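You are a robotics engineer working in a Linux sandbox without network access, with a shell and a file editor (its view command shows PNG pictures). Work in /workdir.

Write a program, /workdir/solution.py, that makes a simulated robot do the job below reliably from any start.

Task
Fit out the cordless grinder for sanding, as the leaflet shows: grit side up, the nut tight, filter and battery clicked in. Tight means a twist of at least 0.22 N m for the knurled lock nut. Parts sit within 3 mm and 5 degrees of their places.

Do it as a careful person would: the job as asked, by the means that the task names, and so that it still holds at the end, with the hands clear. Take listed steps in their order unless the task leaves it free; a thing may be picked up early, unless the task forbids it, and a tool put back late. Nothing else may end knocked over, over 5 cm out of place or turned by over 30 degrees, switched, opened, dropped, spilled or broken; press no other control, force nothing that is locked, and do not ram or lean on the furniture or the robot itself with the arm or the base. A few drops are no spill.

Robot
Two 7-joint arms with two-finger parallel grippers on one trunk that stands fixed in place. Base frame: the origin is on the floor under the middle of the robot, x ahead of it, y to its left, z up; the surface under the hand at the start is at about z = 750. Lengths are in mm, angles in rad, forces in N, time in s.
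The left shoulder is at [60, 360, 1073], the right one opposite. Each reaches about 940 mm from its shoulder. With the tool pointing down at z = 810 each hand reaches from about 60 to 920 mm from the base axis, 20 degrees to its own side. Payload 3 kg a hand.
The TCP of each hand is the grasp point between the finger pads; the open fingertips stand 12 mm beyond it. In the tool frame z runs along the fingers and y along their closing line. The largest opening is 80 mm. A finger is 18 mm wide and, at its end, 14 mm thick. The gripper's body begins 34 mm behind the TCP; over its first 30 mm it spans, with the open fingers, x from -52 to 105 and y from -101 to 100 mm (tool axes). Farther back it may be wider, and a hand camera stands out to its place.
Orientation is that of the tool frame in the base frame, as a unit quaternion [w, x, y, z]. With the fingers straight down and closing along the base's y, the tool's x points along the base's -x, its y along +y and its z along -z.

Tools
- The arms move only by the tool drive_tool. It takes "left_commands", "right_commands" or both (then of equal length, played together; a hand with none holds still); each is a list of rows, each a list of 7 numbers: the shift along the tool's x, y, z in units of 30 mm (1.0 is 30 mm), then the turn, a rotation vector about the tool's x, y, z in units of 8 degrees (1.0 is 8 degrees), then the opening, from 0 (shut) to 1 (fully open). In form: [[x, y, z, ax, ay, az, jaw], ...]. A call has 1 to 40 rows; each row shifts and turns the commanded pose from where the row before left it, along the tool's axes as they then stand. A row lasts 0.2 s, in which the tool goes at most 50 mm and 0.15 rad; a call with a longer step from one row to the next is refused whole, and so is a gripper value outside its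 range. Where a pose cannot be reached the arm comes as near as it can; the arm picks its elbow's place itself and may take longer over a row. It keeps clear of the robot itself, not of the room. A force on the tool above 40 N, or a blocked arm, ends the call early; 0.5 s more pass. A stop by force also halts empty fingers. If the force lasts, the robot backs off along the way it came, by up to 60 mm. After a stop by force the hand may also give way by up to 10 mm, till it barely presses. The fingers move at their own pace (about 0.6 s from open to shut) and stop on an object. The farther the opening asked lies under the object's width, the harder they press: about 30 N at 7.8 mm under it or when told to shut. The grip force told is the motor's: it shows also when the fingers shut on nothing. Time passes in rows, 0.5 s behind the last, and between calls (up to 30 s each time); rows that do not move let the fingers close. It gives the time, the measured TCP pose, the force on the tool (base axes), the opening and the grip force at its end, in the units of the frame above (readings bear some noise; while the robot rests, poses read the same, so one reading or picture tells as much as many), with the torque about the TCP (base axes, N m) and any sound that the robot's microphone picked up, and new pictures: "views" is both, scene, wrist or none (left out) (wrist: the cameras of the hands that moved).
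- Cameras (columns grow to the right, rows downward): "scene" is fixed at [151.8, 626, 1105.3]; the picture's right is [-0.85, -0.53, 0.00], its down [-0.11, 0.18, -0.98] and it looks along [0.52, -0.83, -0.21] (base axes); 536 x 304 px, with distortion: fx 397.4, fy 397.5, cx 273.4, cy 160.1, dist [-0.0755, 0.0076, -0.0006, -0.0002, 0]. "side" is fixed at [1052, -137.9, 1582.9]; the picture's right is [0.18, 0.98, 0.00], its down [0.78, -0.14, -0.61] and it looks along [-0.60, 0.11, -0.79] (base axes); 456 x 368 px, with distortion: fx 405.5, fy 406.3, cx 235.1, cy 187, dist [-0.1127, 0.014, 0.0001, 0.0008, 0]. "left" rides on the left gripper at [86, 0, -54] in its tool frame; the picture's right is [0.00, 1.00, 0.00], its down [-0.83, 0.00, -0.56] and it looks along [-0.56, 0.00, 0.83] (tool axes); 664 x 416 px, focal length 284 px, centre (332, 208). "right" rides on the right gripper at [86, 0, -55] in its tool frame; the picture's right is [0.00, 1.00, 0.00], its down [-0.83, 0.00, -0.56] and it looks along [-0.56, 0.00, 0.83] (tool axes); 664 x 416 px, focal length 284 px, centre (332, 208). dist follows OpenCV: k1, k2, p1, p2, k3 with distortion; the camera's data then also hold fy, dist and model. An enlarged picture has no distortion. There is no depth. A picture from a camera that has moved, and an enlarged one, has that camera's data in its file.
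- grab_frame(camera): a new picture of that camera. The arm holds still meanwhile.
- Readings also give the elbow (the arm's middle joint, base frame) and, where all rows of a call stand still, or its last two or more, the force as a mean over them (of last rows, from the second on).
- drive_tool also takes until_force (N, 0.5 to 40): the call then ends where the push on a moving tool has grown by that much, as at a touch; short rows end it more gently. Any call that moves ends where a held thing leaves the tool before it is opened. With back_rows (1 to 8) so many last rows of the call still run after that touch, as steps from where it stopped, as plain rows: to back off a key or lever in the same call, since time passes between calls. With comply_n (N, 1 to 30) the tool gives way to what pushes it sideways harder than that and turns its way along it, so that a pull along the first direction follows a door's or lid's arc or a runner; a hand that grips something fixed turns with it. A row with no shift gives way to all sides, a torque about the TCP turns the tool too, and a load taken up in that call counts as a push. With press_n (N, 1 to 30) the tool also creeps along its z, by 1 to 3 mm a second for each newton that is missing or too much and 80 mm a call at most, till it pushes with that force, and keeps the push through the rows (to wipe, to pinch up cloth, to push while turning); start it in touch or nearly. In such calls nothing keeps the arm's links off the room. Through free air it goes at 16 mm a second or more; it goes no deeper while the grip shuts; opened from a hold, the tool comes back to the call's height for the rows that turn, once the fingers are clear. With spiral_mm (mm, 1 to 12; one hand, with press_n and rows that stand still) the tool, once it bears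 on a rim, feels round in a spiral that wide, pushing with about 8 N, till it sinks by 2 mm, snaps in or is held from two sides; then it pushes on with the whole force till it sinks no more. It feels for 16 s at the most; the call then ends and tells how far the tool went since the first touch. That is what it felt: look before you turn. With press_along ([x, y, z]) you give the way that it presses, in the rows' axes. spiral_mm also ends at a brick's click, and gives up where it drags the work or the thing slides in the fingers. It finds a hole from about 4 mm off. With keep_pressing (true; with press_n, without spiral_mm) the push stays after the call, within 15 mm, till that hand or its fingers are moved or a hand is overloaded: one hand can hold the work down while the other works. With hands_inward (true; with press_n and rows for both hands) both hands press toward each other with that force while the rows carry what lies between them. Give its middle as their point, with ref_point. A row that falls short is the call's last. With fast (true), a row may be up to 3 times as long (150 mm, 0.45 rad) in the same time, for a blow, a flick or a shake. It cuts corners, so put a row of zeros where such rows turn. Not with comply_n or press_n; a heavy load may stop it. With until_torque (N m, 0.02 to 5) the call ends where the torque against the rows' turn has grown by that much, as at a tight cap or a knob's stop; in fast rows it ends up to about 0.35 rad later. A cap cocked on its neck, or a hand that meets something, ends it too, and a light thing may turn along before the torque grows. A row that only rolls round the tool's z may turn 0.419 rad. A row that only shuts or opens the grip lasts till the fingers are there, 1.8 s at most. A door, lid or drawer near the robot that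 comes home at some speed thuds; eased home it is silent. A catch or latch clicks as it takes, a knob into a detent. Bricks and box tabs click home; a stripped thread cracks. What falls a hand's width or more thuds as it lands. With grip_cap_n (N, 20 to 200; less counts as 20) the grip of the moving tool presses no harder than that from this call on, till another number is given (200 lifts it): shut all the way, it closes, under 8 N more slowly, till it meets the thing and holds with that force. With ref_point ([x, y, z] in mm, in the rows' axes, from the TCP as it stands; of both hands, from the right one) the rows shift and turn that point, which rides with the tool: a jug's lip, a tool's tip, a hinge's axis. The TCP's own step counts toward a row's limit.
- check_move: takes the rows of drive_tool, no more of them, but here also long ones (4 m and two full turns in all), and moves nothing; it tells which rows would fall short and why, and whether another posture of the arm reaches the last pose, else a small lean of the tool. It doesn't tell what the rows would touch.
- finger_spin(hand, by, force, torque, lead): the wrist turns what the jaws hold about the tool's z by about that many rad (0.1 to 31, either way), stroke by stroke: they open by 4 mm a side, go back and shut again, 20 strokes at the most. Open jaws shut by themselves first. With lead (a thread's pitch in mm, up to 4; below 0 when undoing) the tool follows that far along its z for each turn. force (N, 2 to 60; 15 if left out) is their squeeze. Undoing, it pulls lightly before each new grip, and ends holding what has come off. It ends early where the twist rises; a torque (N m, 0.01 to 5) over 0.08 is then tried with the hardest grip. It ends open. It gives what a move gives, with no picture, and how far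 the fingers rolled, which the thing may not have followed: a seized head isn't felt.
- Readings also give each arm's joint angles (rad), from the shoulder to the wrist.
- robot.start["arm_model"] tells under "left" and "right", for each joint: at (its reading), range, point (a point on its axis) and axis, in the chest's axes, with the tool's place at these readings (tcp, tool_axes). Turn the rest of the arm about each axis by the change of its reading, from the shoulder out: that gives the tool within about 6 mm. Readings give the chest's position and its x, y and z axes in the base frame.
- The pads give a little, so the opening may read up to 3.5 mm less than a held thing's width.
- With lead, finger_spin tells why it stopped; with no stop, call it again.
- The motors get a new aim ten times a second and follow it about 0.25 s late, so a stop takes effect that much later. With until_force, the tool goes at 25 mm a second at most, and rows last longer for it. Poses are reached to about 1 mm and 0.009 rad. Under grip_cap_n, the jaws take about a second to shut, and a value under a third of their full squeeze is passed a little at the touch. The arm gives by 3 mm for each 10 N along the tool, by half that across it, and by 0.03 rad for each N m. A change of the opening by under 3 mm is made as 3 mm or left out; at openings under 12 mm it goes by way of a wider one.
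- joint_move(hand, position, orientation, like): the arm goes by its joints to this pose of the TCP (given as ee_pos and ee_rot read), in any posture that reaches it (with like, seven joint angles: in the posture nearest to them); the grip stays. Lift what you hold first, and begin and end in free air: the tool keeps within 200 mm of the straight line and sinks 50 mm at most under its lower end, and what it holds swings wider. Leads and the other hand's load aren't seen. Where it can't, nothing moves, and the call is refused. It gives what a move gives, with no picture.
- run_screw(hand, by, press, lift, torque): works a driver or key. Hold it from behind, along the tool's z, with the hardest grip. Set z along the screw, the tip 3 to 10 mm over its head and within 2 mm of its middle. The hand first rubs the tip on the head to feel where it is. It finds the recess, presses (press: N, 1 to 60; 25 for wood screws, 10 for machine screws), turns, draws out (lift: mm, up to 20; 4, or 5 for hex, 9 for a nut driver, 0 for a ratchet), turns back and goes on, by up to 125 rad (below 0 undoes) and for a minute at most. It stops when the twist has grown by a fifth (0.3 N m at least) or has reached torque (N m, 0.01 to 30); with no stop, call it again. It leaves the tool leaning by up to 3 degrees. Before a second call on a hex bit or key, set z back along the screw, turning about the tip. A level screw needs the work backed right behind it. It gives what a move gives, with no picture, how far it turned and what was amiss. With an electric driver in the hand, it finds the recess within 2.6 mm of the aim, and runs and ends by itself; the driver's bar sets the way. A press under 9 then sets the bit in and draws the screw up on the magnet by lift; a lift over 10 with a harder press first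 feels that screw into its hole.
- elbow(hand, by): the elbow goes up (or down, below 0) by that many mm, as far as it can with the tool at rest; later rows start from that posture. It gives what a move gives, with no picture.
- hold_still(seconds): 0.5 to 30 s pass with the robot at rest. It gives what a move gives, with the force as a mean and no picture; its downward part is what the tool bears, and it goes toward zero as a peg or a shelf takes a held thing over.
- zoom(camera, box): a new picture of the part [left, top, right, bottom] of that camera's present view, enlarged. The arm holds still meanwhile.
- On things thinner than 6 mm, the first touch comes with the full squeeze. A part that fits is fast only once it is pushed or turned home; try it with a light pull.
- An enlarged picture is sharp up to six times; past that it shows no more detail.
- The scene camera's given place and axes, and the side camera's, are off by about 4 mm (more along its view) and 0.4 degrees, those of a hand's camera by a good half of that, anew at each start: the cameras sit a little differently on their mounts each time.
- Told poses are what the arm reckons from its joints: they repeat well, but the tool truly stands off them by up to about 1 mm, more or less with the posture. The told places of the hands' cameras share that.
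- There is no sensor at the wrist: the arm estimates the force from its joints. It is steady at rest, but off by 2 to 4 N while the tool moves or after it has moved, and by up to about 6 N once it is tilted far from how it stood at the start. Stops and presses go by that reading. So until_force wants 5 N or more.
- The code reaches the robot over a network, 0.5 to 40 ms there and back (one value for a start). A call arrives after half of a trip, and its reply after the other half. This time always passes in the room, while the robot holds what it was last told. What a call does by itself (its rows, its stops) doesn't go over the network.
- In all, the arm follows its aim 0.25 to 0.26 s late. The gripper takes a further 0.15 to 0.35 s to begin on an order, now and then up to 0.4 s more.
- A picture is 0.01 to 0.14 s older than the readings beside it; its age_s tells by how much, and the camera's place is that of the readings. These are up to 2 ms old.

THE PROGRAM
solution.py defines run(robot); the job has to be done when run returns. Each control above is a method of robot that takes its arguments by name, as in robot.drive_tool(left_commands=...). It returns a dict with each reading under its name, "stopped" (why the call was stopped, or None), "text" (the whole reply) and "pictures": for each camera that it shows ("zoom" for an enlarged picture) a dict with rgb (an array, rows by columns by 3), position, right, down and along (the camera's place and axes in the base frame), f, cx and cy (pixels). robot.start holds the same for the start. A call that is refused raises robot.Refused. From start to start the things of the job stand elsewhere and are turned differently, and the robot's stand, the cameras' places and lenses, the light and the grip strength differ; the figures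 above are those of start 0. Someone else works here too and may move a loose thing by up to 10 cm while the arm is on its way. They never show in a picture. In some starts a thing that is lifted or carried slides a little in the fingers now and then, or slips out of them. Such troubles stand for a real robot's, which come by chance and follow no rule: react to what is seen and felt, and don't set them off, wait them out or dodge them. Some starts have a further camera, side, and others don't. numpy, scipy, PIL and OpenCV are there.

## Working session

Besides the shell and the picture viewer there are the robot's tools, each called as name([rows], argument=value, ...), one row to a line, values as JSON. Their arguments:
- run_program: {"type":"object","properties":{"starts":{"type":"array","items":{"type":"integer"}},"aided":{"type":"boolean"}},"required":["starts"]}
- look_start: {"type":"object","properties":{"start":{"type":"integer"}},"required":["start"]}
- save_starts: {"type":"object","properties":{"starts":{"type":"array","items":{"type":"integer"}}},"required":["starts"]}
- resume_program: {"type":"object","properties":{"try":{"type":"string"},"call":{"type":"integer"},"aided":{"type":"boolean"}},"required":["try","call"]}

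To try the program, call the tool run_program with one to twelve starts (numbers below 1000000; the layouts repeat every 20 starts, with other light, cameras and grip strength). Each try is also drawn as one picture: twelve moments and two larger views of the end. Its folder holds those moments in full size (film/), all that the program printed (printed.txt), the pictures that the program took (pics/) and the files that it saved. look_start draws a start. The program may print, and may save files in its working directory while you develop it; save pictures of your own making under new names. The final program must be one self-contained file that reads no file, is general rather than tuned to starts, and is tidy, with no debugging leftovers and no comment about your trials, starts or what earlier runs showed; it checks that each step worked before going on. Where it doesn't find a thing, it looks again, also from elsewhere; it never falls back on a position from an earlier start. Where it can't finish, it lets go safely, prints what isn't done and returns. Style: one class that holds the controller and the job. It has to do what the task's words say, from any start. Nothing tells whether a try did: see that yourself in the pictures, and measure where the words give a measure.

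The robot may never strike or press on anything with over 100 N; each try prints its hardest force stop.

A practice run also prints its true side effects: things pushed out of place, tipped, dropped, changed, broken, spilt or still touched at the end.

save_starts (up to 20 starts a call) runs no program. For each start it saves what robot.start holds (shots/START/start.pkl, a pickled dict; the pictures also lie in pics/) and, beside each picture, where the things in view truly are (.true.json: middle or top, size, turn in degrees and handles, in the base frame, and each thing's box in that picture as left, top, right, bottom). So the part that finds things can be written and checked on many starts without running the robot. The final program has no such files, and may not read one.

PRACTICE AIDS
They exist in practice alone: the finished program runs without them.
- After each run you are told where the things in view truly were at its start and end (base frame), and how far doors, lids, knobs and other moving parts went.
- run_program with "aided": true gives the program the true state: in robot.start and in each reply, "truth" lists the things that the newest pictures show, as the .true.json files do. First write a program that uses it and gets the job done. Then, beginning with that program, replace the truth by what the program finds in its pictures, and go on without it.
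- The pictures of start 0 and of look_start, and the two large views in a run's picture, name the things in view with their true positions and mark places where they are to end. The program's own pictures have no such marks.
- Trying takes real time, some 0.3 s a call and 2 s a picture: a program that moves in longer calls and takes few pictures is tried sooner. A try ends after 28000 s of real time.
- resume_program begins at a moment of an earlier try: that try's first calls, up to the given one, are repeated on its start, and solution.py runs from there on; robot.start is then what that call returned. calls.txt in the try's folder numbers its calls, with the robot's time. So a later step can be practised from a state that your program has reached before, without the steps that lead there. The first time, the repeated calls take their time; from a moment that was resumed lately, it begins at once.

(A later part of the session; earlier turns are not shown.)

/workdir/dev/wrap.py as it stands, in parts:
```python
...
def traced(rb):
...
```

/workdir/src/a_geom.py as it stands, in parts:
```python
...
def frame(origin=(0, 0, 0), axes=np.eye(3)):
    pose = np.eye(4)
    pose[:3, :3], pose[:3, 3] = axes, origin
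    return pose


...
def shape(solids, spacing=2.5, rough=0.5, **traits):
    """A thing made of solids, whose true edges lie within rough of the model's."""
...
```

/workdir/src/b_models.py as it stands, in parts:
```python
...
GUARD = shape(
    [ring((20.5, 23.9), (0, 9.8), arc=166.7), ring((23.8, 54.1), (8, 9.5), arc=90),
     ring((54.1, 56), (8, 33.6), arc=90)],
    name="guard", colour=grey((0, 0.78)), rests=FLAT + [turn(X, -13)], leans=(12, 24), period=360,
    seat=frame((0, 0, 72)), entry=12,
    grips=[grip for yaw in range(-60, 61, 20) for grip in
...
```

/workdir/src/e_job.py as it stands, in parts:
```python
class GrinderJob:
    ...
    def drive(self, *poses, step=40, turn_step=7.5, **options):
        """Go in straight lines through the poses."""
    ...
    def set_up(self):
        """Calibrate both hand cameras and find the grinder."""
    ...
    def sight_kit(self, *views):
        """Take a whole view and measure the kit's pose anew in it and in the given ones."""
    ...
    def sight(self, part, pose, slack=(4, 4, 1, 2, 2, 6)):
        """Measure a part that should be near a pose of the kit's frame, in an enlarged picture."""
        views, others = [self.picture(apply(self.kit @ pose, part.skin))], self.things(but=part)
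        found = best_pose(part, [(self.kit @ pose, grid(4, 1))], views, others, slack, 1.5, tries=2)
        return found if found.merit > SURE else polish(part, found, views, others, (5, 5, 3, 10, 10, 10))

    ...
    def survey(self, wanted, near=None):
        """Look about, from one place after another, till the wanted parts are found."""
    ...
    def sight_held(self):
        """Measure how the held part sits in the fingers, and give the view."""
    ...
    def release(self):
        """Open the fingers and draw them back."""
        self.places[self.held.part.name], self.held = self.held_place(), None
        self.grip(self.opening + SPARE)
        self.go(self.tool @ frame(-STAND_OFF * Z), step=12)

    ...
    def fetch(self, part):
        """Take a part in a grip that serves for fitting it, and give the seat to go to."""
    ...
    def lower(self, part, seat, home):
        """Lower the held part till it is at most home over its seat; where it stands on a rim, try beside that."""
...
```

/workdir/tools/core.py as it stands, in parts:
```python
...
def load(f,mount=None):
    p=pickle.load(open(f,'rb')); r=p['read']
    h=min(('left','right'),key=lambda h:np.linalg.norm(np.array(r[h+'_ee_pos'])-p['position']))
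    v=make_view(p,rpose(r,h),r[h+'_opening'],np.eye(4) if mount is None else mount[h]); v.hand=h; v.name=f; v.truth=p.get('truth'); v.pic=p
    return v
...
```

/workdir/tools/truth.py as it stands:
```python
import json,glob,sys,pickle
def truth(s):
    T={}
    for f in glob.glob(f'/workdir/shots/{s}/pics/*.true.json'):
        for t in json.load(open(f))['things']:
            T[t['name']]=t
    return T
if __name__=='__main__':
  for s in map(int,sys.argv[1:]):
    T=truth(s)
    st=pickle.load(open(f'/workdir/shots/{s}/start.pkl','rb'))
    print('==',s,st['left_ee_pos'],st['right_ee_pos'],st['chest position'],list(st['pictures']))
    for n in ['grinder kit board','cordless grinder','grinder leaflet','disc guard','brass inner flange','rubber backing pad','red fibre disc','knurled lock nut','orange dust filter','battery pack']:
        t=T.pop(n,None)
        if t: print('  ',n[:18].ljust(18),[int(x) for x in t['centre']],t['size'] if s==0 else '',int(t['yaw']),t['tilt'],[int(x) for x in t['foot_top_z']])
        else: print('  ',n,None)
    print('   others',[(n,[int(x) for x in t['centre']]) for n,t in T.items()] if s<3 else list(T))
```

```bash
cd /workdir && cat src/e_job.py dev/wrap.py dev/m_a.py dev/m_b.py tools/lg.sh tools/build.sh
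```

```text
class GrinderJob:
    """Drives the robot through the job.  A step that fails raises RuntimeError with the reason."""

    def __init__(self, robot):
        self.robot = robot
        self.reading = dict(robot.start)
        self.hand = "right"
        self.jaw = {hand: 80.0 for hand in SIDES}
        self.cameras = {hand: {} for hand in SIDES}
        self.kit = None
        self.places = {}   # name of a part: its pose in the kit's frame
        self.held = None   # part, hand, and the part's pose in that hand's tool frame
        self.fitted = []   # names of the parts that are on the grinder

    # ------------------------------------------------------------ moving

    def call(self, control, **arguments):
        try:
            reply = getattr(self.robot, control)(**arguments)
        except self.robot.Refused as refusal:
            raise RuntimeError(f"{control} was refused: {refusal}") from refusal
        self.reading.update(reply)
        return reply

    def tool_of(self, hand):
        w, x, y, z = self.reading[hand + "_ee_rot"]
        return frame(self.reading[hand + "_ee_pos"], Rotation.from_quat([x, y, z, w]).as_matrix())

    @property
    def tool(self):
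        return self.tool_of(self.hand)

    @property
    def opening(self):
        return self.reading[self.hand + "_opening"]

    @property
    def other(self):
        return "left" if self.hand == "right" else "right"

    @property
    def loaded(self):
        return self.held is not None and self.held.hand == self.hand

    def rows(self, poses):
        """The commands that take the hand from each pose to the next."""
        steps = [inverse(a) @ b for a, b in zip(poses, poses[1:])]
        return {self.hand + "_commands":
                [np.r_[step[:3, 3] / 30, rotvec(step) / 8, self.jaw[self.hand] / 80].tolist() for step in steps]}

    def drive(self, *poses, step=40, turn_step=7.5, **options):
        """Go in straight lines through the poses."""
        path = [self.tool] + subdivide([self.tool, *poses], step, turn_step)
        for first in range(0, len(path) - 1, 40):
            reply = self.call("drive_tool", **self.rows(path[first:first + 41]), **options)
            if reply["stopped"]:
                break
        return reply

    def go(self, pose, **options):
        """Go straight to a pose and make sure that the hand got there."""
        for _ in range(2):
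            stopped = self.drive(pose, **options)["stopped"]
            way, sweep = gap(self.tool, pose)
            if stopped:
                raise RuntimeError(stopped)
            if way < 3 and sweep < 2:
                return
        raise RuntimeError(f"the {self.hand} hand fell short by {way:.0f} mm and {sweep:.0f} degrees")

    def grip(self, opening, **options):
        self.jaw[self.hand] = min(opening, 80)
        return self.drive(self.tool, self.tool, self.tool, **options)

    def things(self, but=None):
        """All that is known to stand about, as (shape, pose)."""
        fixed = [(KIT, self.kit), (LEAFLET, self.kit @ LEAFLET_POSE), (HAND, self.tool_of(self.other))]
        parts = [(part, self.kit @ self.places[part.name]) for part in PARTS if part.name in self.places]
        if self.held:
            parts.append((self.held.part, self.tool_of(self.held.hand) @ self.held.pose))
        return [(thing, pose) for thing, pose in fixed + parts if thing is not but]

    def obstacles(self, but=None):
        return self.things(self.held.part if self.loaded else but) + [(BENCH, self.kit)]

    def body_room(self, hand, tool, but=None):
        """Free room about a hand's body and forearm."""
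        things = [(thing, pose) for thing, pose in self.obstacles(but) if thing is not HAND or hand == self.hand]
        return min(room(apply(tool, HAND_SKIN), things), room(arm_posture(hand, tool).links, things, 85) - 60)

    def finger_room(self, tool, opening, but=None):
        skin = FINGER_SKIN + np.sign(FINGER_SKIN) * Y * opening / 2
        return room(apply(tool, skin), self.obstacles(but))

    def room_at(self, tool):
        """Free room about the whole hand and what it holds."""
        free = min(self.body_room(self.hand, tool), self.finger_room(tool, max(self.opening, self.jaw[self.hand])))
        if self.loaded:
            free = min(free, room(apply(tool @ self.held.pose, self.held.part.skin), self.obstacles()))
        return free

    def in_reach(self, poses):
        path = [self.tool] + subdivide([self.tool, *poses], 1000, 60)
        return "fall short" not in self.call("check_move", **self.rows(path))["text"]

    def routes(self, goal):
        """Ways to a pose: straight, then ever higher and nearer to the robot, turning either way round."""
        start = self.tool
        yield [goal]
        for rise, back in itertools.product((0, 30, 70, 120, 180), (0, 80, 160)):
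            top = max(start[2, 3], goal[2, 3]) + rise
            first, last = (frame((top - pose[2, 3]) * Z) @ pose for pose in (start, goal))
            for flip in (0, 180):
                yield [first, frame(-back * X) @ blend(first, last, 0.5) @ turn(Z, flip), last, goal]

    def travel(self, goal):
        """Go to a pose by a way on which nothing is touched."""
        ends = [(pose, self.room_at(pose) - 1) for pose in (self.tool, goal)]

        def is_free(pose):
            return self.room_at(pose) >= min(15, *(free + gap(pose, end)[0] / 10 for end, free in ends))

        for route in self.routes(goal):
            way = subdivide([self.tool, *route], 15, 8)
            if (all(strain(self.hand, pose) < np.inf for pose in way[2:-2])
                    and all(map(is_free, way)) and self.in_reach(route)):
                for pose in route:
                    if max(gap(self.tool, pose)) > 1:
                        self.go(pose, step=25 if self.loaded else 40)
                return
        raise RuntimeError(f"no free way for the {self.hand} hand")

    def park(self):
        """Take the working hand out of the way, with its arm in an easy posture."""
        rest = frame((400, 380 * SIDES[self.hand], 1150)) @ DOWN
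        if gap(self.tool, rest)[0] > 20:
            self.travel(rest)
        if abs(self.reading[self.hand + "_joint angles"][2]) > 0.6:
            self.call("joint_move", hand=self.hand, position=rest[:3, 3].tolist(), orientation=[0, 0, 1, 0],
                      like=REST_JOINTS)

    def use(self, hand):
        """Make a hand the working one, with the other one parked."""
        self.hand = hand
        self.hand = self.other
        self.park()
        self.hand = hand

    # ------------------------------------------------------------ looking

    def picture(self, around=None):
        """A view from the working hand, enlarged around the given points if there are any."""
        if around is None:
            picture = self.call("grab_frame", camera=self.hand)["pictures"][self.hand]
        else:
            whole = self.robot.start["pictures"][self.hand]
            size = np.array(whole["rgb"].shape[1::-1])
            local = apply(inverse(self.tool @ CAMERA), around)
            pixels = np.clip(whole["f"] * local[:, :2] / np.maximum(local[:, 2:], 20) + size / 2, 0, size)
            half = size / 2 * np.clip(((np.ptp(pixels, axis=0) + 40) / size).max(), 0.2, 1)
            middle = np.clip((pixels.min(0) + pixels.max(0)) / 2, half, size - half)
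            corners = np.r_[middle - half, middle + half].round().astype(int).tolist()
            picture = self.call("zoom", camera=self.hand, box=corners)["pictures"]["zoom"]
        return make_view(picture, self.tool, self.opening, **self.cameras[self.hand])

    def set_up(self):
        """Calibrate both hand cameras and find the grinder."""
        for x, y in ((540, 190), (470, 260), (580, 140)):
            views = []
            for self.hand, side in SIDES.items():
                self.go(frame((x, side * y, 1110)) @ turn(Y, 10) @ DOWN)
                view = self.picture()
                mount, support = find_mount(view)
                if support > 0.6 and not self.cameras[self.hand]:
                    self.cameras[self.hand] = {"mount": mount, "white": white_of(view)}
                views.append(self.picture())
            found = find_kit(views)
            if found.merit > 0.5 and all(self.cameras.values()):
                self.kit = found.pose
                self.places = {PAD.name: frame(PAD_POST), DISC.name: frame(DISC_POST)}
                return
        raise RuntimeError("the grinder was not found")

    def sight_kit(self, *views):
        """Take a whole view and measure the kit's pose anew in it and in the given ones."""
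        view = self.picture()
        level = about(apply(self.tool, 30 * Z), swing(self.kit[:3, 2], Z)) @ self.kit
        found = fit(KIT, level, [view, *views], self.things(but=KIT), (2, 2, 1.5, 0.2, 0.2, 0.4))
        if found.support > 0.5 and found.count > 60:
            self.kit = found.pose
        return view

    def look_at(self, spot, way=330, hands=tuple(SIDES)):
        """Bring a camera over a spot of the kit's frame and give its view."""
        options = []
        for hand, lean, yaw in itertools.product(hands, (15, 25, 35, 45), (0, 30, 60)):
            pose = aim(apply(self.kit, spot), way, lean, -SIDES[hand] * yaw)
            cost = strain(hand, pose) + lean / 5 + yaw / 20 + (hand != self.hand) - self.body_room(hand, pose)
            options.append(Record(hand=hand, pose=pose, merit=-cost))
        choice = best(options)
        if not self.held:
            self.use(choice.hand)
        self.travel(choice.pose)
        if self.opening < 75:
            self.grip(80)
        return self.sight_kit()

    def sight(self, part, pose, slack=(4, 4, 1, 2, 2, 6)):
        """Measure a part that should be near a pose of the kit's frame, in an enlarged picture."""
        views, others = [self.picture(apply(self.kit @ pose, part.skin))], self.things(but=part)
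        found = best_pose(part, [(self.kit @ pose, grid(4, 1))], views, others, slack, 1.5, tries=2)
        return found if found.merit > SURE else polish(part, found, views, others, (5, 5, 3, 10, 10, 10))

    def search(self, part, view):
        """Search a view for a part, confirm it in an enlarged picture and note its place."""
        others, spots = self.things(but=part), 3 if part.period else 10
        likely = likely_spots(part, self.kit, view, others, 3 * spots)
        for first in range(0, len(likely), spots):
            rough = [find_resting(part, self.kit, spot, [view], others, 24) for spot in likely[first:first + spots]]
            for guess in sorted(rough, key=lambda found: -found.merit)[:3]:
                if guess.merit > 0.5:
                    close = [self.picture(apply(guess.pose, part.skin))]
                    spot = apply(inverse(self.kit) @ guess.pose, part.middle)
                    found = find_resting(part, self.kit, spot, close, others, 16, tries=12)
                    found = polish(part, found, close, others, (5, 5, 3, 10, 10, 10))
                    if found.merit > SURE:
                        self.places[part.name] = inverse(self.kit) @ found.pose
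                        return

    def take_stock(self, view, wanted):
        """Check the loose parts that a view should show, and search it for missing or wanted ones."""
        for part in PARTS:
            pose = self.places.get(part.name)
            if (pose is not None and part.name not in self.fitted
                    and share_in_sight(part, self.kit @ pose, view, self.things(but=part)) > 0.8):
                found = self.sight(part, pose)
                self.places[part.name] = inverse(self.kit) @ found.pose
                if found.merit < LIKELY:
                    del self.places[part.name]
                    wanted = wanted + [part]
        for part in wanted:
            if part.name not in self.places:
                self.search(part, view)

    def survey(self, wanted, near=None):
        """Look about, from one place after another, till the wanted parts are found."""
        spots = np.array(LOOKOUTS, float)
        if near is not None:
            spots = np.vstack([near * (1, 1, 0), spots[np.linalg.norm(spots - near, axis=1).argsort()]])
        for spot in np.vstack([spots, spots + (70, 45, 0), spots - (70, 45, 0)]):
            self.take_stock(self.look_at(np.minimum(spot, (60, 420, 0))), wanted)
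            missing = [part.name for part in wanted if part.name not in self.places]
            if not missing:
                return
        raise RuntimeError("not found: " + ", ".join(missing))

    def sight_held(self):
        """Measure how the held part sits in the fingers, and give the view."""
        part, axes = self.held.part, self.tool[:3, :3]
        pose, others = self.tool @ self.held.pose, self.things(but=part)
        views = [self.picture(apply(pose, part.skin))]
        found = rate(part, fit(part, pose, views, others, (2, 1, 2, 2, 5, 2), (2.5, 1.5, 1, 0.7, 0.5), axes=axes),
                     views, others)
        if found.merit < SURE:
            shifts = grid(12, 1.5) @ axes[:, [0, 2, 1]].T
            guesses = [(self.tool @ turn(Y, slip) @ self.held.pose, shifts) for slip in range(-30, 31, 6)]
            slipped = best_pose(part, guesses, views, others, (3, 1, 3, 3, 6, 3), 1.5, axes=axes)
            found = slipped if slipped.merit > found.merit + 0.04 else found
        if found.merit < 0.4:
            raise RuntimeError(f"the {part.name} is not to be seen in the fingers")
        self.held.pose = inverse(self.tool) @ found.pose
        return views[0]

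    # ------------------------------------------------------------ taking and setting down

    def awkwardness(self, hand, tool, grip, part, but=None):
        """The cost of a hand's coming to a grip; infinite where it would touch something."""
        cost = strain(hand, tool) + (np.inf if angle(tool[:3, 2], -Z) > 65 else 0)
        for pose in (tool, tool @ frame(-STAND_OFF / 2 * Z), tool @ frame(-STAND_OFF * Z)):
            if cost < np.inf:
                free = min(self.body_room(hand, pose, but),
                           2 * self.finger_room(frame(6 * Z) @ pose, grip.width + SPARE, part))
                cost += np.inf if free < 4 else max(0, 12 - free) / 2
        return cost

    def choose_grip(self, part, pose, choices, targets):
        """The easiest hand and grip to take a part from a pose to one of the (pose, cost) targets, or None."""
        picks = [(grip.cost + strain(hand, self.kit @ pose @ grip.pose), hand, grip)
                 for hand in SIDES for grip in choices]
        plan, least = None, np.inf
        for bound, hand, grip in sorted(picks, key=lambda pick: pick[0]):
            if bound >= least:
                break
            taking = grip.cost + self.awkwardness(hand, self.kit @ pose @ grip.pose, grip, part) + (hand != self.hand)
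            for target, cost in targets:
                cost += taking + gap(pose, target)[1] / 120
                if cost + strain(hand, self.kit @ target @ grip.pose) < least:
                    cost += self.awkwardness(hand, self.kit @ target @ grip.pose, grip, part, but=part)
                    if cost < least:
                        plan, least = Record(hand=hand, grip=grip, target=target), cost
        return plan

    def plan_fitting(self, part):
        seats = [(part.seat @ turn(Z, yaw), 0) for yaw in range(0, 360, part.period or 15)]
        return self.choose_grip(part, self.places[part.name], [grip for grip in part.grips if grip.fits], seats)

    def spare_places(self, part, pose):
        """Free upright poses on the board for a part, each with the cost of getting there from a pose."""
        for spot in SPARE_PLACES:
            rest = frame(spot - part.middle * (1, 1, 0) - part.skin[:, 2].min() * Z)
            free = room(apply(self.kit, [spot + 45 * Z]), self.things(but=part), 45)
            if free > 44:
                yield from ((about(spot, turn(Z, yaw)) @ rest, gap(pose, rest)[0] / 100) for yaw in range(0, 360, 30))

    def take(self, part, plan):
        """Grip a part as planned and lift it."""
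        self.use(plan.hand)
        self.jaw[self.hand] = 80
        for _ in range(3):
            before = self.kit @ self.places[part.name]
            self.travel(before @ plan.grip.pose @ frame(-STAND_OFF * Z))
            self.sight_kit()
            found = self.sight(part, self.places[part.name])
            if found.merit < LIKELY:
                raise RuntimeError(f"the {part.name} is no longer where it was")
            self.places[part.name] = inverse(self.kit) @ found.pose
            if max(gap(before, found.pose)) < 4:
                break
        tool = found.pose @ plan.grip.pose
        self.grip(plan.grip.width + SPARE)
        self.drive(tool @ frame(-25 * Z), tool, step=5, until_force=9)
        if gap(self.tool, tool)[0] > 2.5:
            raise RuntimeError(f"the fingers met something on their way to the {part.name}")
        self.grip(0)
        if not max(0.7, plan.grip.width - 6) < self.opening < plan.grip.width + 6:
            raise RuntimeError(f"the fingers did not get hold of the {part.name}")
        pose = inverse(self.tool) @ self.kit @ self.places.pop(part.name)
        self.held = Record(part=part, hand=self.hand, pose=pose, width=self.opening)
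        self.go(frame(25 * Z) @ self.tool, step=8)
        self.sight_held()

    def carrying(self, pose, height=0):
        """The tool pose that holds the part this high over a pose of the kit's frame."""
        return self.kit @ frame(height * Z) @ pose @ inverse(self.held.pose)

    def held_place(self):
        return inverse(self.kit) @ self.tool @ self.held.pose

    def release(self):
        """Open the fingers and draw them back."""
        self.places[self.held.part.name], self.held = self.held_place(), None
        self.grip(self.opening + SPARE)
        self.go(self.tool @ frame(-STAND_OFF * Z), step=12)

    def set_down(self, target):
        self.travel(self.carrying(target, 25))
        self.sight_kit(self.sight_held())
        self.go(self.carrying(target, 8), step=10)
        self.drive(self.carrying(target, -1), step=2, until_force=7)
        self.release()

    def move_aside(self, part):
        """Stand a part upright where there is room about it."""
        pose = self.places[part.name]
        plan = self.choose_grip(part, pose, part.grips, list(self.spare_places(part, pose)))
        if plan is None:
            raise RuntimeError(f"there is no room to grip the {part.name}")
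        self.take(part, plan)
        self.set_down(plan.target)

    def fetch(self, part):
        """Take a part in a grip that serves for fitting it, and give the seat to go to."""
        for _ in range(3):
            plan = self.plan_fitting(part)
            if plan:
                self.take(part, plan)
                return plan.target
            self.move_aside(part)
        raise RuntimeError(f"no grip serves for fitting the {part.name}")

    # ------------------------------------------------------------ fitting

    def line_up(self, seat, height):
        """Hold the part just over its seat, as measured in one view of both."""
        for _ in range(3):
            self.go(self.carrying(seat, height), step=8, turn_step=3)
            self.sight_kit(self.sight_held())
            if max(gap(self.tool, self.carrying(seat, height))) < 1:
                return

    def height_over(self, seat):
        return (self.held_place() - seat)[2, 3]

    def lower(self, part, seat, home):
        """Lower the held part till it is at most home over its seat; where it stands on a rim, try beside that."""
        clear = part.entry + 4
        self.travel(self.carrying(seat, clear + 14))
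        self.sight_kit(self.sight_held())
        for offset in FEELERS:
            self.line_up(seat, clear)
            aimed = frame(offset) @ seat
            self.go(self.carrying(aimed, clear - 1))
            self.drive(self.carrying(aimed, -0.5), step=2, until_force=7)
            self.sight_held()
            if self.height_over(seat) < home:
                return
            self.go(frame((clear - self.height_over(seat) + 2) * Z) @ self.tool, step=5)
        raise RuntimeError(f"the {part.name} does not go onto its seat")

    def slide_on(self, part):
        """Fit a part that lies loosely on its seat."""
        self.lower(part, self.fetch(part), 2)
        self.release()

    def click_in(self, part):
        """Fit a part that has to be pressed home."""
        seat = self.fetch(part)
        self.lower(part, seat, 12)
        self.drive(self.carrying(seat, -12), step=1, until_force=28)
        self.release()


# ======== dev only
import pickle as _pk, time as _time, traceback as _tb, zlib as _z
np.set_printoptions(precision=2, suppress=True, linewidth=170)
class Rec:
    def __init__(s,robot): s.r=robot; s.start=robot.start; s.Refused=robot.Refused; s.log=[]; s.truth={}; s.note(robot.start); s.t0=_time.time(); s.tcall=0; s.out=[]
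    def note(s,r):
        for t in r.get('truth') or []: s.truth[t['name']]=t
    def __getattr__(s,n):
        def f(**k):
            t=_time.time()
            try: r=getattr(s.r,n)(**k)
            except s.Refused as e: s.log.append((n,k,str(e))); s.say('REFUSED',n,str(e)[:200]); raise
            s.tcall+=_time.time()-t
            s.log.append((n,k,r)); s.note(r)
            return r
        return f
    def say(s,*a): s.out.append('[%d] '%len(s.log)+' '.join(str(x) for x in a))
    def save(s):
        if 'replay' in vars(s.r): print('\n'.join(s.out)); return
        def slim(r):
            if isinstance(r,str): return r
            r=dict(r); r['pictures']={c:{k:v for k,v in p.items() if k!='rgb'} for c,p in (r.get('pictures') or {}).items()}; return r
        _pk.dump((slim(s.start),[(n,k,slim(r)) for n,k,r in s.log]),open('rec.pkl','wb'))
        s.say('real %.0f s, in calls %.0f'%(_time.time()-s.t0,s.tcall))
        open('log.txt','w').write('\n'.join(s.out)+'\n')
TN={'guard':'disc guard','flange':'brass inner flange','backing pad':'rubber backing pad','fibre disc':'red fibre disc','lock nut':'knurled lock nut','filter':'orange dust filter','battery':'battery pack'}
def cmp(rb,part,f):
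    t=rb.truth.get(TN[part.name])
    if f is None: return 'None'
    c=apply(f.pose,part.middle); fw=-f.pose[:3,1]
    return '%s merit %.2f at %s yaw %.1f tilt %.1f'%(part.name,f.merit,c,np.degrees(np.arctan2(fw[1],fw[0])),angle(f.pose[:3,2],Z))+(' | err %s true yaw %s tilt %s'%(c-t['centre'],t['yaw'],t['tilt']) if t else '')
def run(robot):
    rb=Rec(robot)
    try: main(rb)
    except Exception: print(_tb.format_exc()[-900:]); rb.say(_tb.format_exc())
    finally: rb.save()
def short(v):
    if isinstance(v,np.ndarray) and v.shape==(4,4): return '<%s %s>'%(v[:3,3].round(1),rotvec(v).round(1))
    if hasattr(v,'name') and hasattr(v,'solids'): return v.name
    if hasattr(v,'rgb'): return 'view'
    if isinstance(v,Record): return '{'+' '.join('%s=%s'%(k,short(x)) for k,x in vars(v).items())+'}'
    if isinstance(v,(list,tuple)): return '['+','.join(short(x) for x in v[:4])+']'
    if isinstance(v,float): return '%.2f'%v
    return str(v)
QUIET='call tool_of rows drive go grip things obstacles body_room finger_room room_at in_reach routes picture awkwardness choose_grip spare_places carrying held_place use park rim_path'.split()
def traced(rb):
    j=GrinderJob(rb); depth=[0]
    def wrap(n,f):
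        def g(*a,**k):
            t=_time.time(); i=len(rb.out); rb.say(' '*depth[0]+n,*map(short,a)); depth[0]+=1; k0=j.kit
            try: r=f(*a,**k)
            except RuntimeError as e: rb.out[i]+=' !! '+str(e)[:200]; raise
            finally: depth[0]-=1
            x=''
            if n=='sight_kit': p=apply(inverse(k0)@j.tool,30*Z); x='moved %s kit %s'%(apply(j.kit,p)-apply(k0,p),short(j.kit))
            if n=='sight_held': x='in hand %s at %s m%.2f'%(short(j.held.pose),short(j.held_place()),LAST[0].merit)
            if n=='search': x=short(j.places.get(a[0].name))
            if n=='sight': x='%s m%.2f n%d'%(short(inverse(j.kit)@r.pose),r.merit,r.count)
            elif r is not None and not x: x=short(r)
            rb.out[i]+=' -> '+x+(' (%.0fs)'%(_time.time()-t) if _time.time()-t>4 else '')
            return r
        return g
    for n,f in vars(GrinderJob).items():
        if callable(f) and n[0]!='_' and n not in QUIET: setattr(j,n,wrap(n,getattr(j,n)))
    c=j.call
    def call(control,**k):
        r=c(control,**k); h=j.hand
        if control in('grab_frame','zoom'): return r
        if control=='check_move':
            if 'fall short' in r['text']: rb.say(' '*depth[0]+'CHECK',r['text'][:230].replace('\n',' '))
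            return r
        o={a:b for a,b in k.items() if 'commands' not in a}; F=np.array(r[h+'_force'])
        extra={a:b for a,b in r.items() if not a.startswith(('left','right','chest')) and not a.startswith('stopped') and a not in('clock','text','pictures','truth')}
        if o or r['stopped'] or extra or np.abs(F).max()>6 or abs(r[h+'_opening']-OP.get(h,0))>.5:
            rb.say(' '*depth[0]+'*',control if control!='drive_tool' else h,o or '',apply(inverse(j.kit if j.kit is not None else np.eye(4)),j.tool[:3,3]).round(1),'F',F,'o',r[h+'_opening'],extra or '',(r['stopped'] or '').replace('the force on the tool changed by as much as was asked','TOUCH').split('; the commanded')[0])
        OP[h]=r[h+'_opening']
        return r
    j.call=call
    return j
LAST=[None]; OP={}
_rate=rate
def rate(*a):
    LAST[0]=_rate(*a); return LAST[0]
def main(rb):
    j=traced(rb); j.set_up(); j.survey([BATTERY,GUARD,FLANGE,FILTER,NUT])
    for p,f in((GUARD,j.slide_on),(FLANGE,j.slide_on),(FILTER,j.click_in),(BATTERY,j.click_in)):
        f(p); j.fitted.append(p.name); j.sight_kit(); r=j.sight(p,j.places[p.name],(4,4,4,4,4,6)); j.places[p.name]=inverse(j.kit)@r.pose
def main(rb):
    j=traced(rb); j.set_up(); j.survey([GUARD])
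    for y in (240,130):
      for u in (50,130):
        j.picture(apply(j.kit@LEAFLET_POSE,[(0,y-95-60,u-40),(0,y-95+60,u+40)]))
    seat=j.fetch(GUARD); j.lower(GUARD,seat,2)
    T=j.tool
    for d in (1,2,4,6,9):
        j.drive(frame(-d*Z)@T,step=1); j.sight_held()
    j.drive(T); j.sight_held()
    j.release(); j.sight_kit(); r=j.sight(GUARD,GUARD.seat,(4,4,4,4,4,6))
    j.grip(0)
    P=j.kit@frame((0,-27,84+12))@turn(Z,-90)@DOWN
    j.travel(frame(30*Z)@P); j.drive(frame(-12*Z)@P,step=1,until_force=28); j.sight(GUARD,GUARD.seat,(4,4,4,4,4,6))
    j.go(frame(30*Z)@P,step=3); j.sight(GUARD,GUARD.seat,(4,4,4,4,4,6))
    j.hand='left'; j.travel(frame((560,100,1100))@turn(Y,-25)@DOWN); j.grip(80)
    for y in (200,-10):
      for u in (80,240):
        j.picture(apply(j.kit@LEAFLET_POSE,[(0,y-95+a*100,u+b*70) for a in(-1,1) for b in(-1,1)]))
#!/bin/bash
# lg.sh run [from-pattern]
sed -e 's/\([^] ]\)  */\1 /g; s/\[ /[/g; s/ \]/]/g; s/ -> $//; s/\]  */] /g' /workdir/runs/$1/log.txt | cut -c1-${W:-210}
#!/bin/bash
cd /workdir
if [ -z "$1" ]; then cat src/*.py > solution.py; else cat src/*.py dev/wrap.py dev/$1.py > solution.py; fi
python3 -c "import ast;ast.parse(open('/workdir/solution.py').read())" && wc -l solution.py
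```

```bash
cd /workdir && cat tools/core.py tools/mont.py; ls runs/011_start13 runs/011_start13/pics | grep -v json | tr '\n' ' '; grep -n -i heard runs/011_start13/log.txt | head
```

```text
import glob,pickle,sys,json,time
for _f in sorted(glob.glob('/workdir/src/*.py')): exec(compile(open(_f).read(),_f,'exec'))
np.set_printoptions(precision=2, suppress=True, linewidth=170)
def rpose(r,h):
    q=r[h+'_ee_rot']; return frame(r[h+'_ee_pos'],Rotation.from_quat([*q[1:],q[0]]).as_matrix())
def load(f,mount=None):
    p=pickle.load(open(f,'rb')); r=p['read']
    h=min(('left','right'),key=lambda h:np.linalg.norm(np.array(r[h+'_ee_pos'])-p['position']))
    v=make_view(p,rpose(r,h),r[h+'_opening'],np.eye(4) if mount is None else mount[h]); v.hand=h; v.name=f; v.truth=p.get('truth'); v.pic=p
    return v
def draw(v,things,others=(),sc=1,gain=1.4):
    im=(255*(v.rgb[:,:,::-1]/255)**(1/gain)).astype(np.uint8); im=cv2.resize(im,None,fx=sc,fy=sc,interpolation=cv2.INTER_CUBIC)
    for i,(s,p) in enumerate(things):
        P,A,rim=visible_edges(s,p,v,[t for j,t in enumerate(things) if j!=i]+list(others))
        for q,r in zip(project(v,P)[0],rim): cv2.circle(im,tuple(np.round(((q+.5)*sc-.5)*8).astype(int)),6,(0,0,255) if r else (255,255,0),-1,cv2.LINE_AA,3)
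    return im[::-1,::-1].copy()
def mont(ims,cols,out='/tmp/m.png'):
    H=max(i.shape[0] for i in ims);W=max(i.shape[1] for i in ims)
    M=np.zeros((-(-len(ims)//cols)*H,cols*W,3),np.uint8)
    for k,i in enumerate(ims): M[k//cols*H:k//cols*H+i.shape[0],k%cols*W:k%cols*W+i.shape[1]]=i
    cv2.imwrite(out,M)

import os
sys.path.insert(0,'/workdir/tools')
from truth import truth
TN={'guard':'disc guard','flange':'brass inner flange','backing pad':'rubber backing pad','fibre disc':'red fibre disc','lock nut':'knurled lock nut','filter':'orange dust filter','battery':'battery pack'}
def run_pics(d):
    """pictures of a run, with readings if there is a record"""
    fs=[f for f in sorted(glob.glob(d+'/pics/*.png'),key=lambda f:int(os.path.basename(f).split('_')[0])) if not os.path.basename(f).startswith('000')]
    out=[]
    if os.path.exists(d+'/rec.pkl'):
        st,log=pickle.load(open(d+'/rec.pkl','rb')); read=dict(st); i=0
        for c,(n,k,r) in enumerate(log):
            if isinstance(r,str): continue
            read.update(r)
            for cam,p in r['pictures'].items():
                h=k['camera']; out.append(Record(file=fs[i],p=p,hand=h,tool=rpose(read,h),opening=read[h+'_opening'],call=c+1,zoom=cam=='zoom',truth={t['name']:t for t in r.get('truth') or []})); i+=1
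    else:
        h=None
        for f in fs:
            p=json.load(open(f[:-4]+'.json')); c=f[:-4].split('_')[-1]; h=h if c=='zoom' else c
            cam=frame(p['position'],np.column_stack([p[k] for k in('right','down','along')]))
            out.append(Record(file=f,p=p,hand=h,tool=cam@inverse(CAMERA),opening=79.9,call=0,zoom=c=='zoom',truth={}))
    return out
def pview(q,cams=None):
    p=dict(q.p); p['rgb']=cv2.imread(q.file)[:,:,::-1]
    v=make_view(p,q.tool,q.opening,**(cams[q.hand] if cams else {})); v.name=q.file; return v
def run_setup(d):
    P=run_pics(d); c=d+'/setup.pkl'
    if not os.path.exists(c):
        cams={}
        for h in('left','right'):
            v=pview([q for q in P if q.hand==h][0]); cams[h]=dict(mount=find_mount(v)[0],white=white_of(v))
        kit=find_kit([pview([q for q in P if q.hand==h][0],cams) for h in cams]).pose
        pickle.dump((cams,kit),open(c,'wb'))
    return (P,*pickle.load(open(c,'rb')))
def fixed(kit): return [(KIT,kit),(LEAFLET,kit@LEAFLET_POSE),(PAD,kit@frame(PAD_POST)),(DISC,kit@frame(DISC_POST))]
import sys,cv2,numpy as np
# mont.py out cols scale flip files...
out,cols,sc,flip=sys.argv[1],int(sys.argv[2]),float(sys.argv[3]),int(sys.argv[4])
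ims=[]
for f in sys.argv[5:]:
    i=cv2.imread(f)
    if flip: i=i[::-1,::-1].copy()
    i=cv2.resize(i,None,fx=sc,fy=sc,interpolation=cv2.INTER_CUBIC if sc>1 else cv2.INTER_AREA)
    cv2.putText(i,f[-36:-4],(3,12),0,0.42,(0,255,255),1); ims.append(i)
H=max(i.shape[0] for i in ims);W=max(i.shape[1] for i in ims)
rows=-(-len(ims)//cols);M=np.zeros((rows*H,cols*W,3),np.uint8)
for k,i in enumerate(ims): M[k//cols*H:k//cols*H+i.shape[0],k%cols*W:k%cols*W+i.shape[1]]=i
cv2.imwrite(out,M)
runs/011_start13: calls.txt film film.png log.txt pics printed.txt rec.pkl solution.py  runs/011_start13/pics: 000_left.png 000_right.png 000_scene.png 000_side.png 002_left.png 003_left.png 005_right.png 006_right.png 012_left.png 013_zoom.png 014_zoom.png 016_zoom.png 017_zoom.png 018_zoom.png 019_zoom.png 022_left.png 023_zoom.png 030_zoom.png 037_zoom.png 038_left.png 040_zoom.png 041_left.png 045_zoom.png 047_zoom.png 049_zoom.png 051_zoom.png 054_zoom.png 056_zoom.png 058_zoom.png 063_left.png 064_zoom.png 076_zoom.png 080_zoom.png 088_zoom.png 089_zoom.png 090_zoom.png 091_zoom.png 
```

```bash
cd /workdir && python3 tools/mont.py /tmp/m.png 2 1 1 runs/011_start13/pics/08[89]_zoom.png runs/011_start13/pics/09[01]_zoom.png runs/011_start13/pics/076_zoom.png runs/011_start13/pics/080_zoom.png; cat runs/011_start13/printed.txt | tail -30
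```

```text
(no output)
```

View /tmp/m.png

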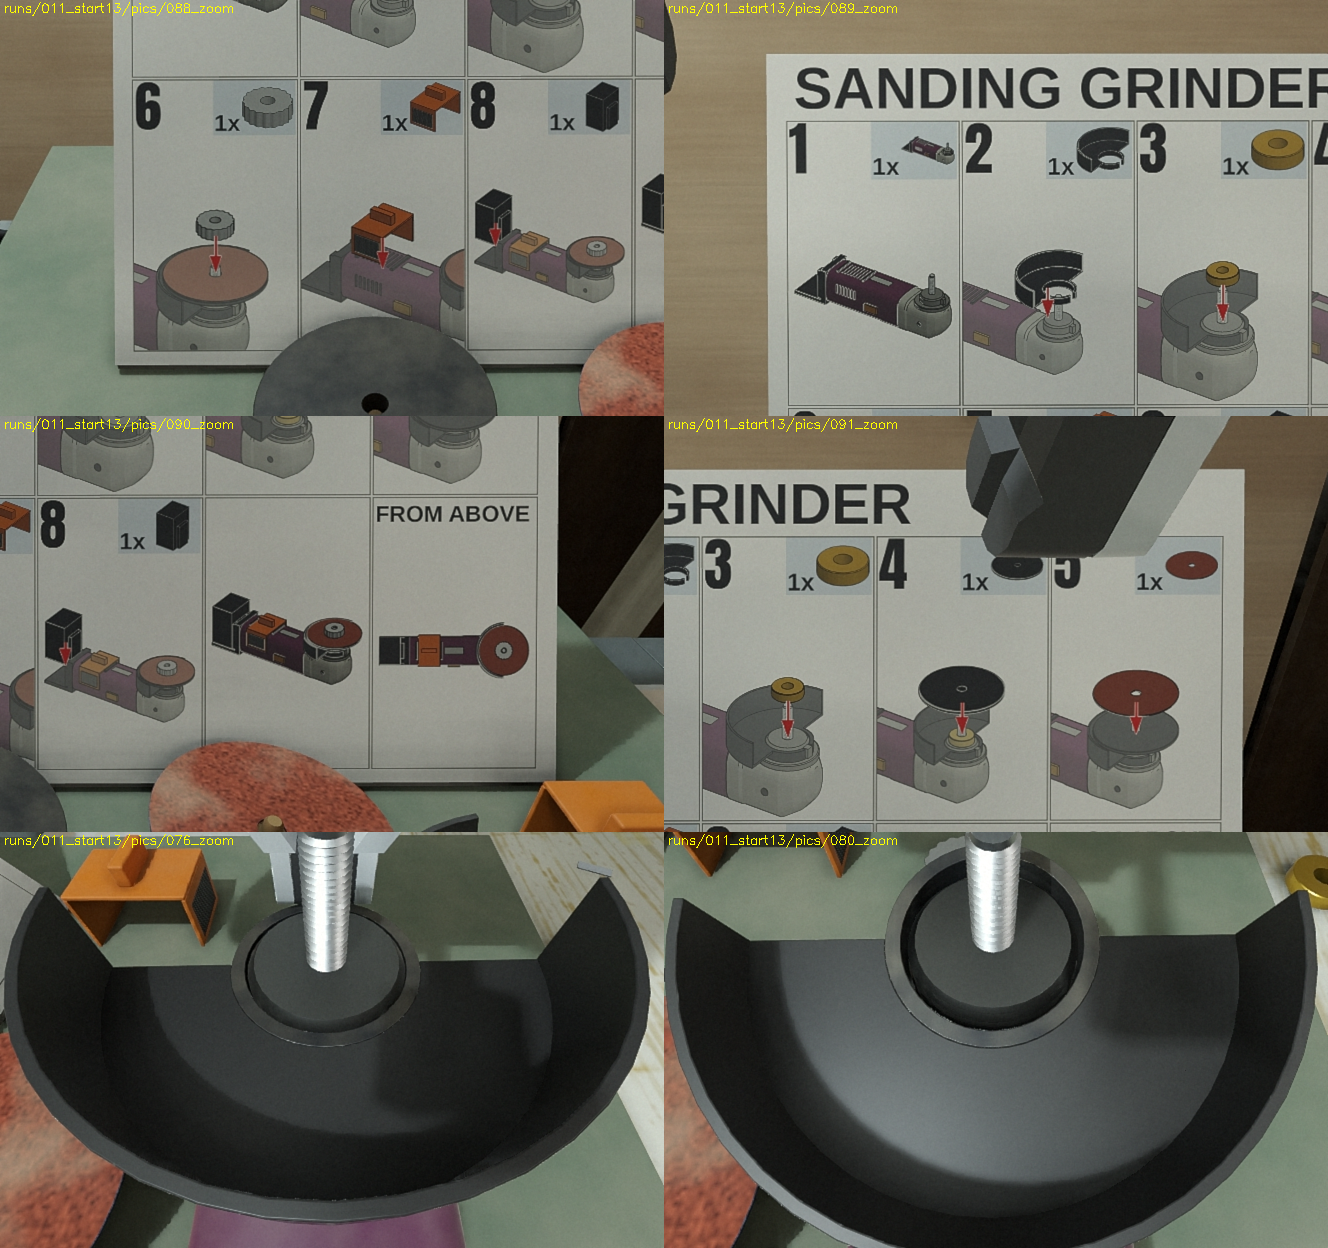

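```bash
cd /workdir && python3 - <<'E'
import cv2,numpy as np
a=cv2.imread('runs/011_start13/pics/089_zoom.png')[::-1,::-1]
b=cv2.imread('runs/011_start13/pics/090_zoom.png')[::-1,::-1]
def g(i): return (255*(i/255)**(1/1.5)).astype(np.uint8)
A=cv2.resize(g(a[230:410,120:640]),None,fx=2.6,fy=2.6,interpolation=cv2.INTER_CUBIC)
B=cv2.resize(g(b[160:290,200:560]),None,fx=3.755,fy=3.755,interpolation=cv2.INTER_CUBIC)
W=min(A.shape[1],B.shape[1])
cv2.imwrite('/tmp/m.png',np.vstack([A[:,:W],B[:,:W]]))
E
ls runs/011_start13/film; cat start0/pics/000_side.true.json 2>/dev/null | head -5; ls shots/13 shots/13/pics; python3 -c "
import json,glob
for f in glob.glob('/workdir/shots/13/pics/*scene.true.json'):
    d=json.load(open(f))
    for t in (d if isinstance(d,list) else d['things']): print(t)
"
```

```text
00_0s.png
01_6s.png
02_18s.png
03_24s.png
04_30s.png
05_36s.png
06_48s.png
07_53s.png
08_58s.png
09_67s.png
10_77s.png
11_82s.png
shots/13:
pics
start.pkl

shots/13/pics:
000_left.json
000_left.png
000_left.true.json
000_right.json
000_right.png
000_right.true.json
000_scene.json
000_scene.png
000_scene.true.json
000_side.json
000_side.png
000_side.true.json
{'name': 'disc guard', 'centre': [710.0, 247.0, 785.0], 'size': [81.0, 116.0, 34.0], 'yaw': -90.0, 'tilt': 0, 'foot_top_z': [768.0, 802.0], 'box': [156, 226, 200, 254]}
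{'name': 'brass inner flange', 'centre': [438.0, -175.0, 754.0], 'size': [30.0, 30.0, 9.0], 'yaw': 7.0, 'tilt': 0, 'foot_top_z': [750.0, 759.0], 'box': [379, 228, 391, 236]}
{'name': 'rubber backing pad', 'centre': [715.0, 100.0, 803.0], 'size': [100.0, 100.0, 14.0], 'yaw': -90.0, 'tilt': 0, 'foot_top_z': [796.0, 810.0], 'box': [205, 208, 245, 223]}
{'name': 'red fibre disc', 'centre': [715.0, -35.0, 805.0], 'size': [100.0, 100.0, 2.0], 'yaw': -90.0, 'tilt': 0, 'foot_top_z': [804.0, 805.0], 'box': [245, 199, 280, 209]}
{'name': 'knurled lock nut', 'centre': [620.0, -162.0, 774.0], 'size': [36.0, 36.0, 12.0], 'yaw': -69.0, 'tilt': 0, 'foot_top_z': [768.0, 780.0], 'box': [325, 208, 328, 216]}
{'name': 'orange dust filter', 'centre': [710.0, -185.0, 792.0], 'size': [44.0, 64.0, 49.0], 'yaw': -90.0, 'tilt': 0, 'foot_top_z': [768.0, 817.0], 'box': [288, 189, 303, 199]}
{'name': 'battery pack', 'centre': [565.0, 247.0, 806.0], 'size': [48.0, 56.0, 76.0], 'yaw': -90.0, 'tilt': 0, 'foot_top_z': [768.0, 844.0], 'box': [201, 225, 239, 277]}
{'name': 'used sanding disc', 'centre': [535.0, 505.0, 851.0], 'size': [100.0, 100.0, 1.0], 'yaw': -90.0, 'tilt': 0, 'foot_top_z': [851.0, 852.0], 'box': [50, 263, 129, 301]}
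{'name': 'grinder pad', 'centre': [535.0, 505.0, 844.0], 'moves': 'turns', 'axis': [0.0, 0.0, 1.0], 'pivot': [535.0, 505.0, 842.0], 'now': 0.0, 'shut_open': [0.0, 360.0], 'box': [50, 276, 130, 304]}
{'name': 'cordless grinder', 'centre': [604.0, 29.0, 833.0], 'size': [282.0, 62.0, 109.0], 'yaw': -90.0, 'tilt': 0, 'foot_top_z': [778.0, 887.0], 'box': [238, 177, 321, 251]}
{'name': 'angle grinder', 'centre': [656.0, 505.0, 786.0], 'size': [306.0, 63.0, 73.0], 'yaw': 180.0, 'tilt': 180, 'foot_top_z': [750.0, 823.0], 'box': [23, 259, 122, 324]}
{'name': 'flat file', 'centre': [605.0, 425.0, 752.0], 'size': [270.0, 20.0, 4.0], 'yaw': 3.0, 'tilt': 0, 'foot_top_z': [750.0, 754.0], 'box': [110, 293, 162, 325]}
{'name': 'grinder switch', 'centre': [633.0, 539.0, 780.0], 'handles': [[627.0, 542.0, 780.0]], 'moves': 'slides', 'axis': [-1.0, 0.0, 0.0], 'now': 0.0, 'shut_open': [0.0, 11.0], 'box': [41, 301, 51, 317]}
{'name': 'cut-off glue bottle', 'centre': [575.0, 655.0, 885.0], 'size': [88.0, 85.0, 270.0], 'yaw': -90.0, 'tilt': 0, 'foot_top_z': [750.0, 1020.0], 'box': [-6, 306, -1, 319]}
{'name': 'laminate chip', 'centre': [720.0, -300.0, 751.0], 'size': [40.0, 8.0, 1.0], 'yaw': 50.0, 'tilt': 0, 'foot_top_z': [750.0, 751.0]}
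{'name': 'grinder kit board', 'centre': [720.0, 15.0, 785.0], 'size': [600.0, 490.0, 70.0], 'yaw': -90.0, 'tilt': 0, 'foot_top_z': [750.0, 820.0], 'box': [94, 191, 391, 303]}
```

View /tmp/m.png

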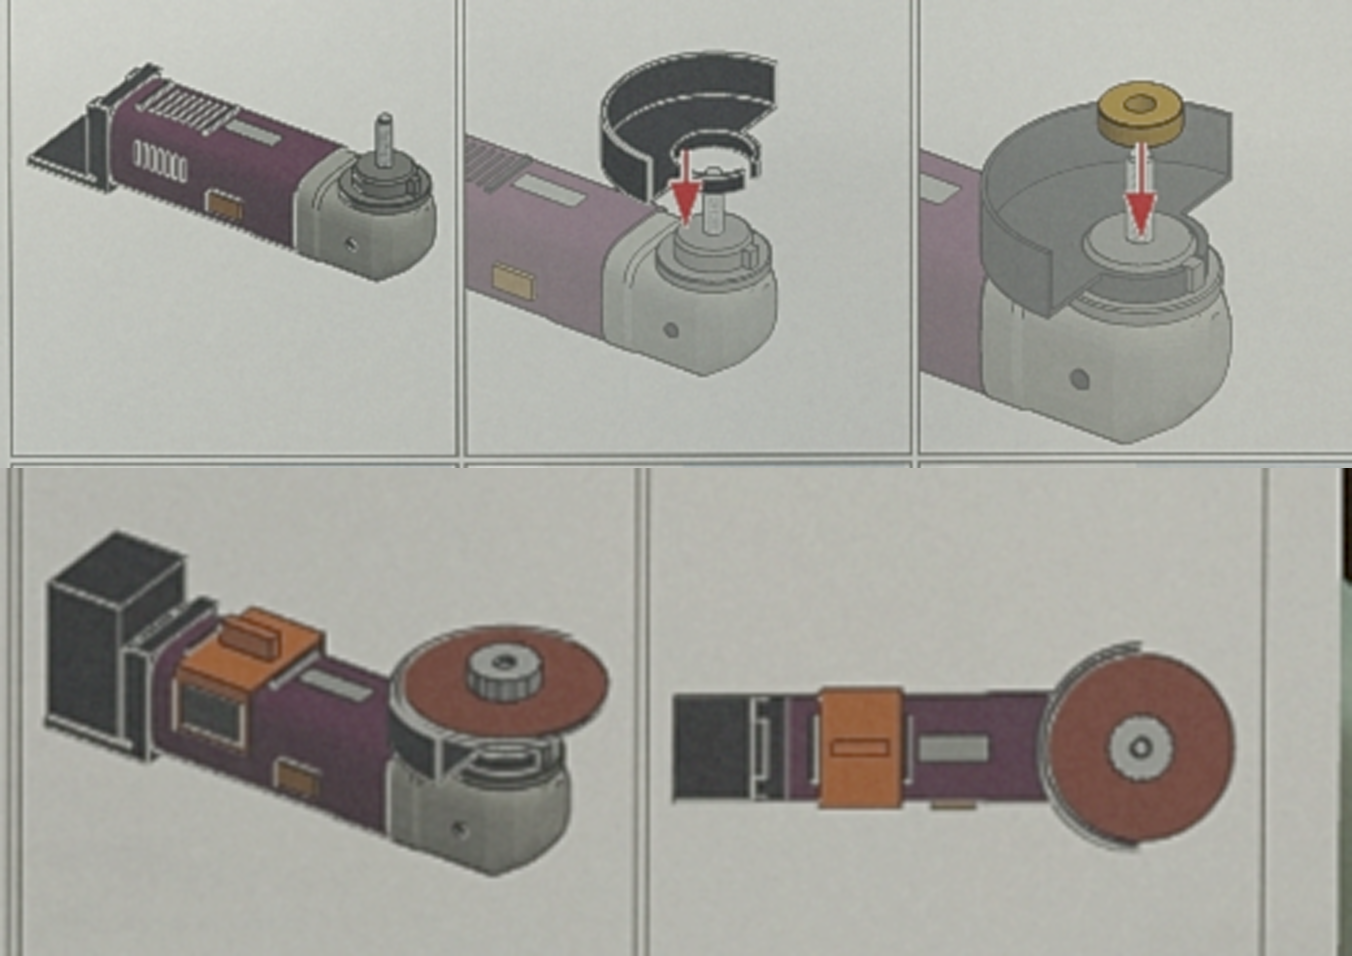

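```bash
cd /workdir && cat > dev/m_c.py <<'E'
def main(rb):
    j=traced(rb); j.set_up(); j.survey([GUARD])
    seat=j.fetch(GUARD); j.lower(GUARD,seat,2)
    T=frame(0.6*Z)@j.tool
    j.drive(T)
    for d in ((0,-1),(0,-2),(0,-3),(0,0),(1.5,0),(2.5,0),(0,0),(0,1),(0,2),(0,3)):
        j.drive(frame((*d,0))@T,step=0.5,until_force=9); j.sight_held()
    j.drive(frame(-1*Z)@j.tool,until_force=9); j.sight_held()
    j.release(); j.sight_kit(); r=j.sight(GUARD,GUARD.seat,(4,4,4,4,4,6))
    rb.hold_still(seconds=30); r=j.sight(GUARD,GUARD.seat,(4,4,4,4,4,6))
E
tools/build.sh m_c
```

```text
1222 solution.py
```

run_program(starts=[13], aided=true)

```text
start 13: the program ran to its end; ended at 87 s after 65 calls; force stops 0; side effects: none; picture: runs/012_start13/film.png
truly, at the start (base frame, mm): disc guard middle [710.0, 247.0, 785.0], turned -90.0 degrees; brass inner flange middle [438.0, -175.0, 754.0], turned 7.0 degrees; rubber backing pad middle [715.0, 100.0, 803.0], turned -90.0 degrees; red fibre disc middle [715.0, -35.0, 805.0], turned -90.0 degrees; knurled lock nut middle [620.0, -162.0, 774.0], turned -69.0 degrees; orange dust filter middle [710.0, -185.0, 792.0], turned -90.0 degrees; battery pack middle [565.0, 247.0, 806.0], turned -90.0 degrees; used sanding disc middle [535.0, 505.0, 851.0], turned -90.0 degrees; grinder pad middle [535.0, 505.0, 844.0], turned to 0.0 degrees (shut 0.0, open 360.0); cordless grinder middle [604.0, 29.0, 833.0], turned -90.0 degrees; angle grinder middle [656.0, 505.0, 786.0], turned 180.0 degrees; flat file middle [605.0, 425.0, 752.0], turned 3.0 degrees; grinder switch middle [633.0, 539.0, 780.0], slid to 0.0 (shut 0.0, open 11.0); cut-off glue bottle middle [575.0, 655.0, 885.0], turned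 -90.0 degrees; laminate chip middle [720.0, -300.0, 751.0], turned 50.0 degrees; grinder kit board middle [720.0, 15.0, 785.0], turned -90.0 degrees
truly, at the end (base frame, mm): disc guard middle [605.0, -62.0, 857.0], turned -90.0 degrees; brass inner flange middle [438.0, -175.0, 754.0], turned 7.0 degrees; rubber backing pad middle [715.0, 99.0, 803.0], turned -90.0 degrees; red fibre disc middle [715.0, -36.0, 805.0], turned -90.0 degrees; knurled lock nut middle [620.0, -163.0, 774.0], turned -69.0 degrees; orange dust filter middle [710.0, -186.0, 793.0], turned -90.0 degrees; battery pack middle [565.0, 246.0, 806.0], turned -90.0 degrees; cordless grinder middle [604.0, 29.0, 832.0], turned -90.0 degrees; grinder kit board middle [720.0, 14.0, 785.0], turned -90.0 degrees; grinder leaflet middle [866.0, 14.0, 901.0], turned -90.0 degrees; laminate chip middle [720.0, -300.0, 751.0], turned 50.0 degrees; laminate chip middle [390.0, -265.0, 751.0], turned -30.0 degrees
truly, parts that move: grinder pad turns from 0 (shut) to 360 (open) degrees: 0 at the start, 0 to 0 on the way, 0 at the end; grinder switch slides from 0 (shut) to 11 (open) mm: 0 at the start, 0 to 0 on the way, 0 at the end
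```

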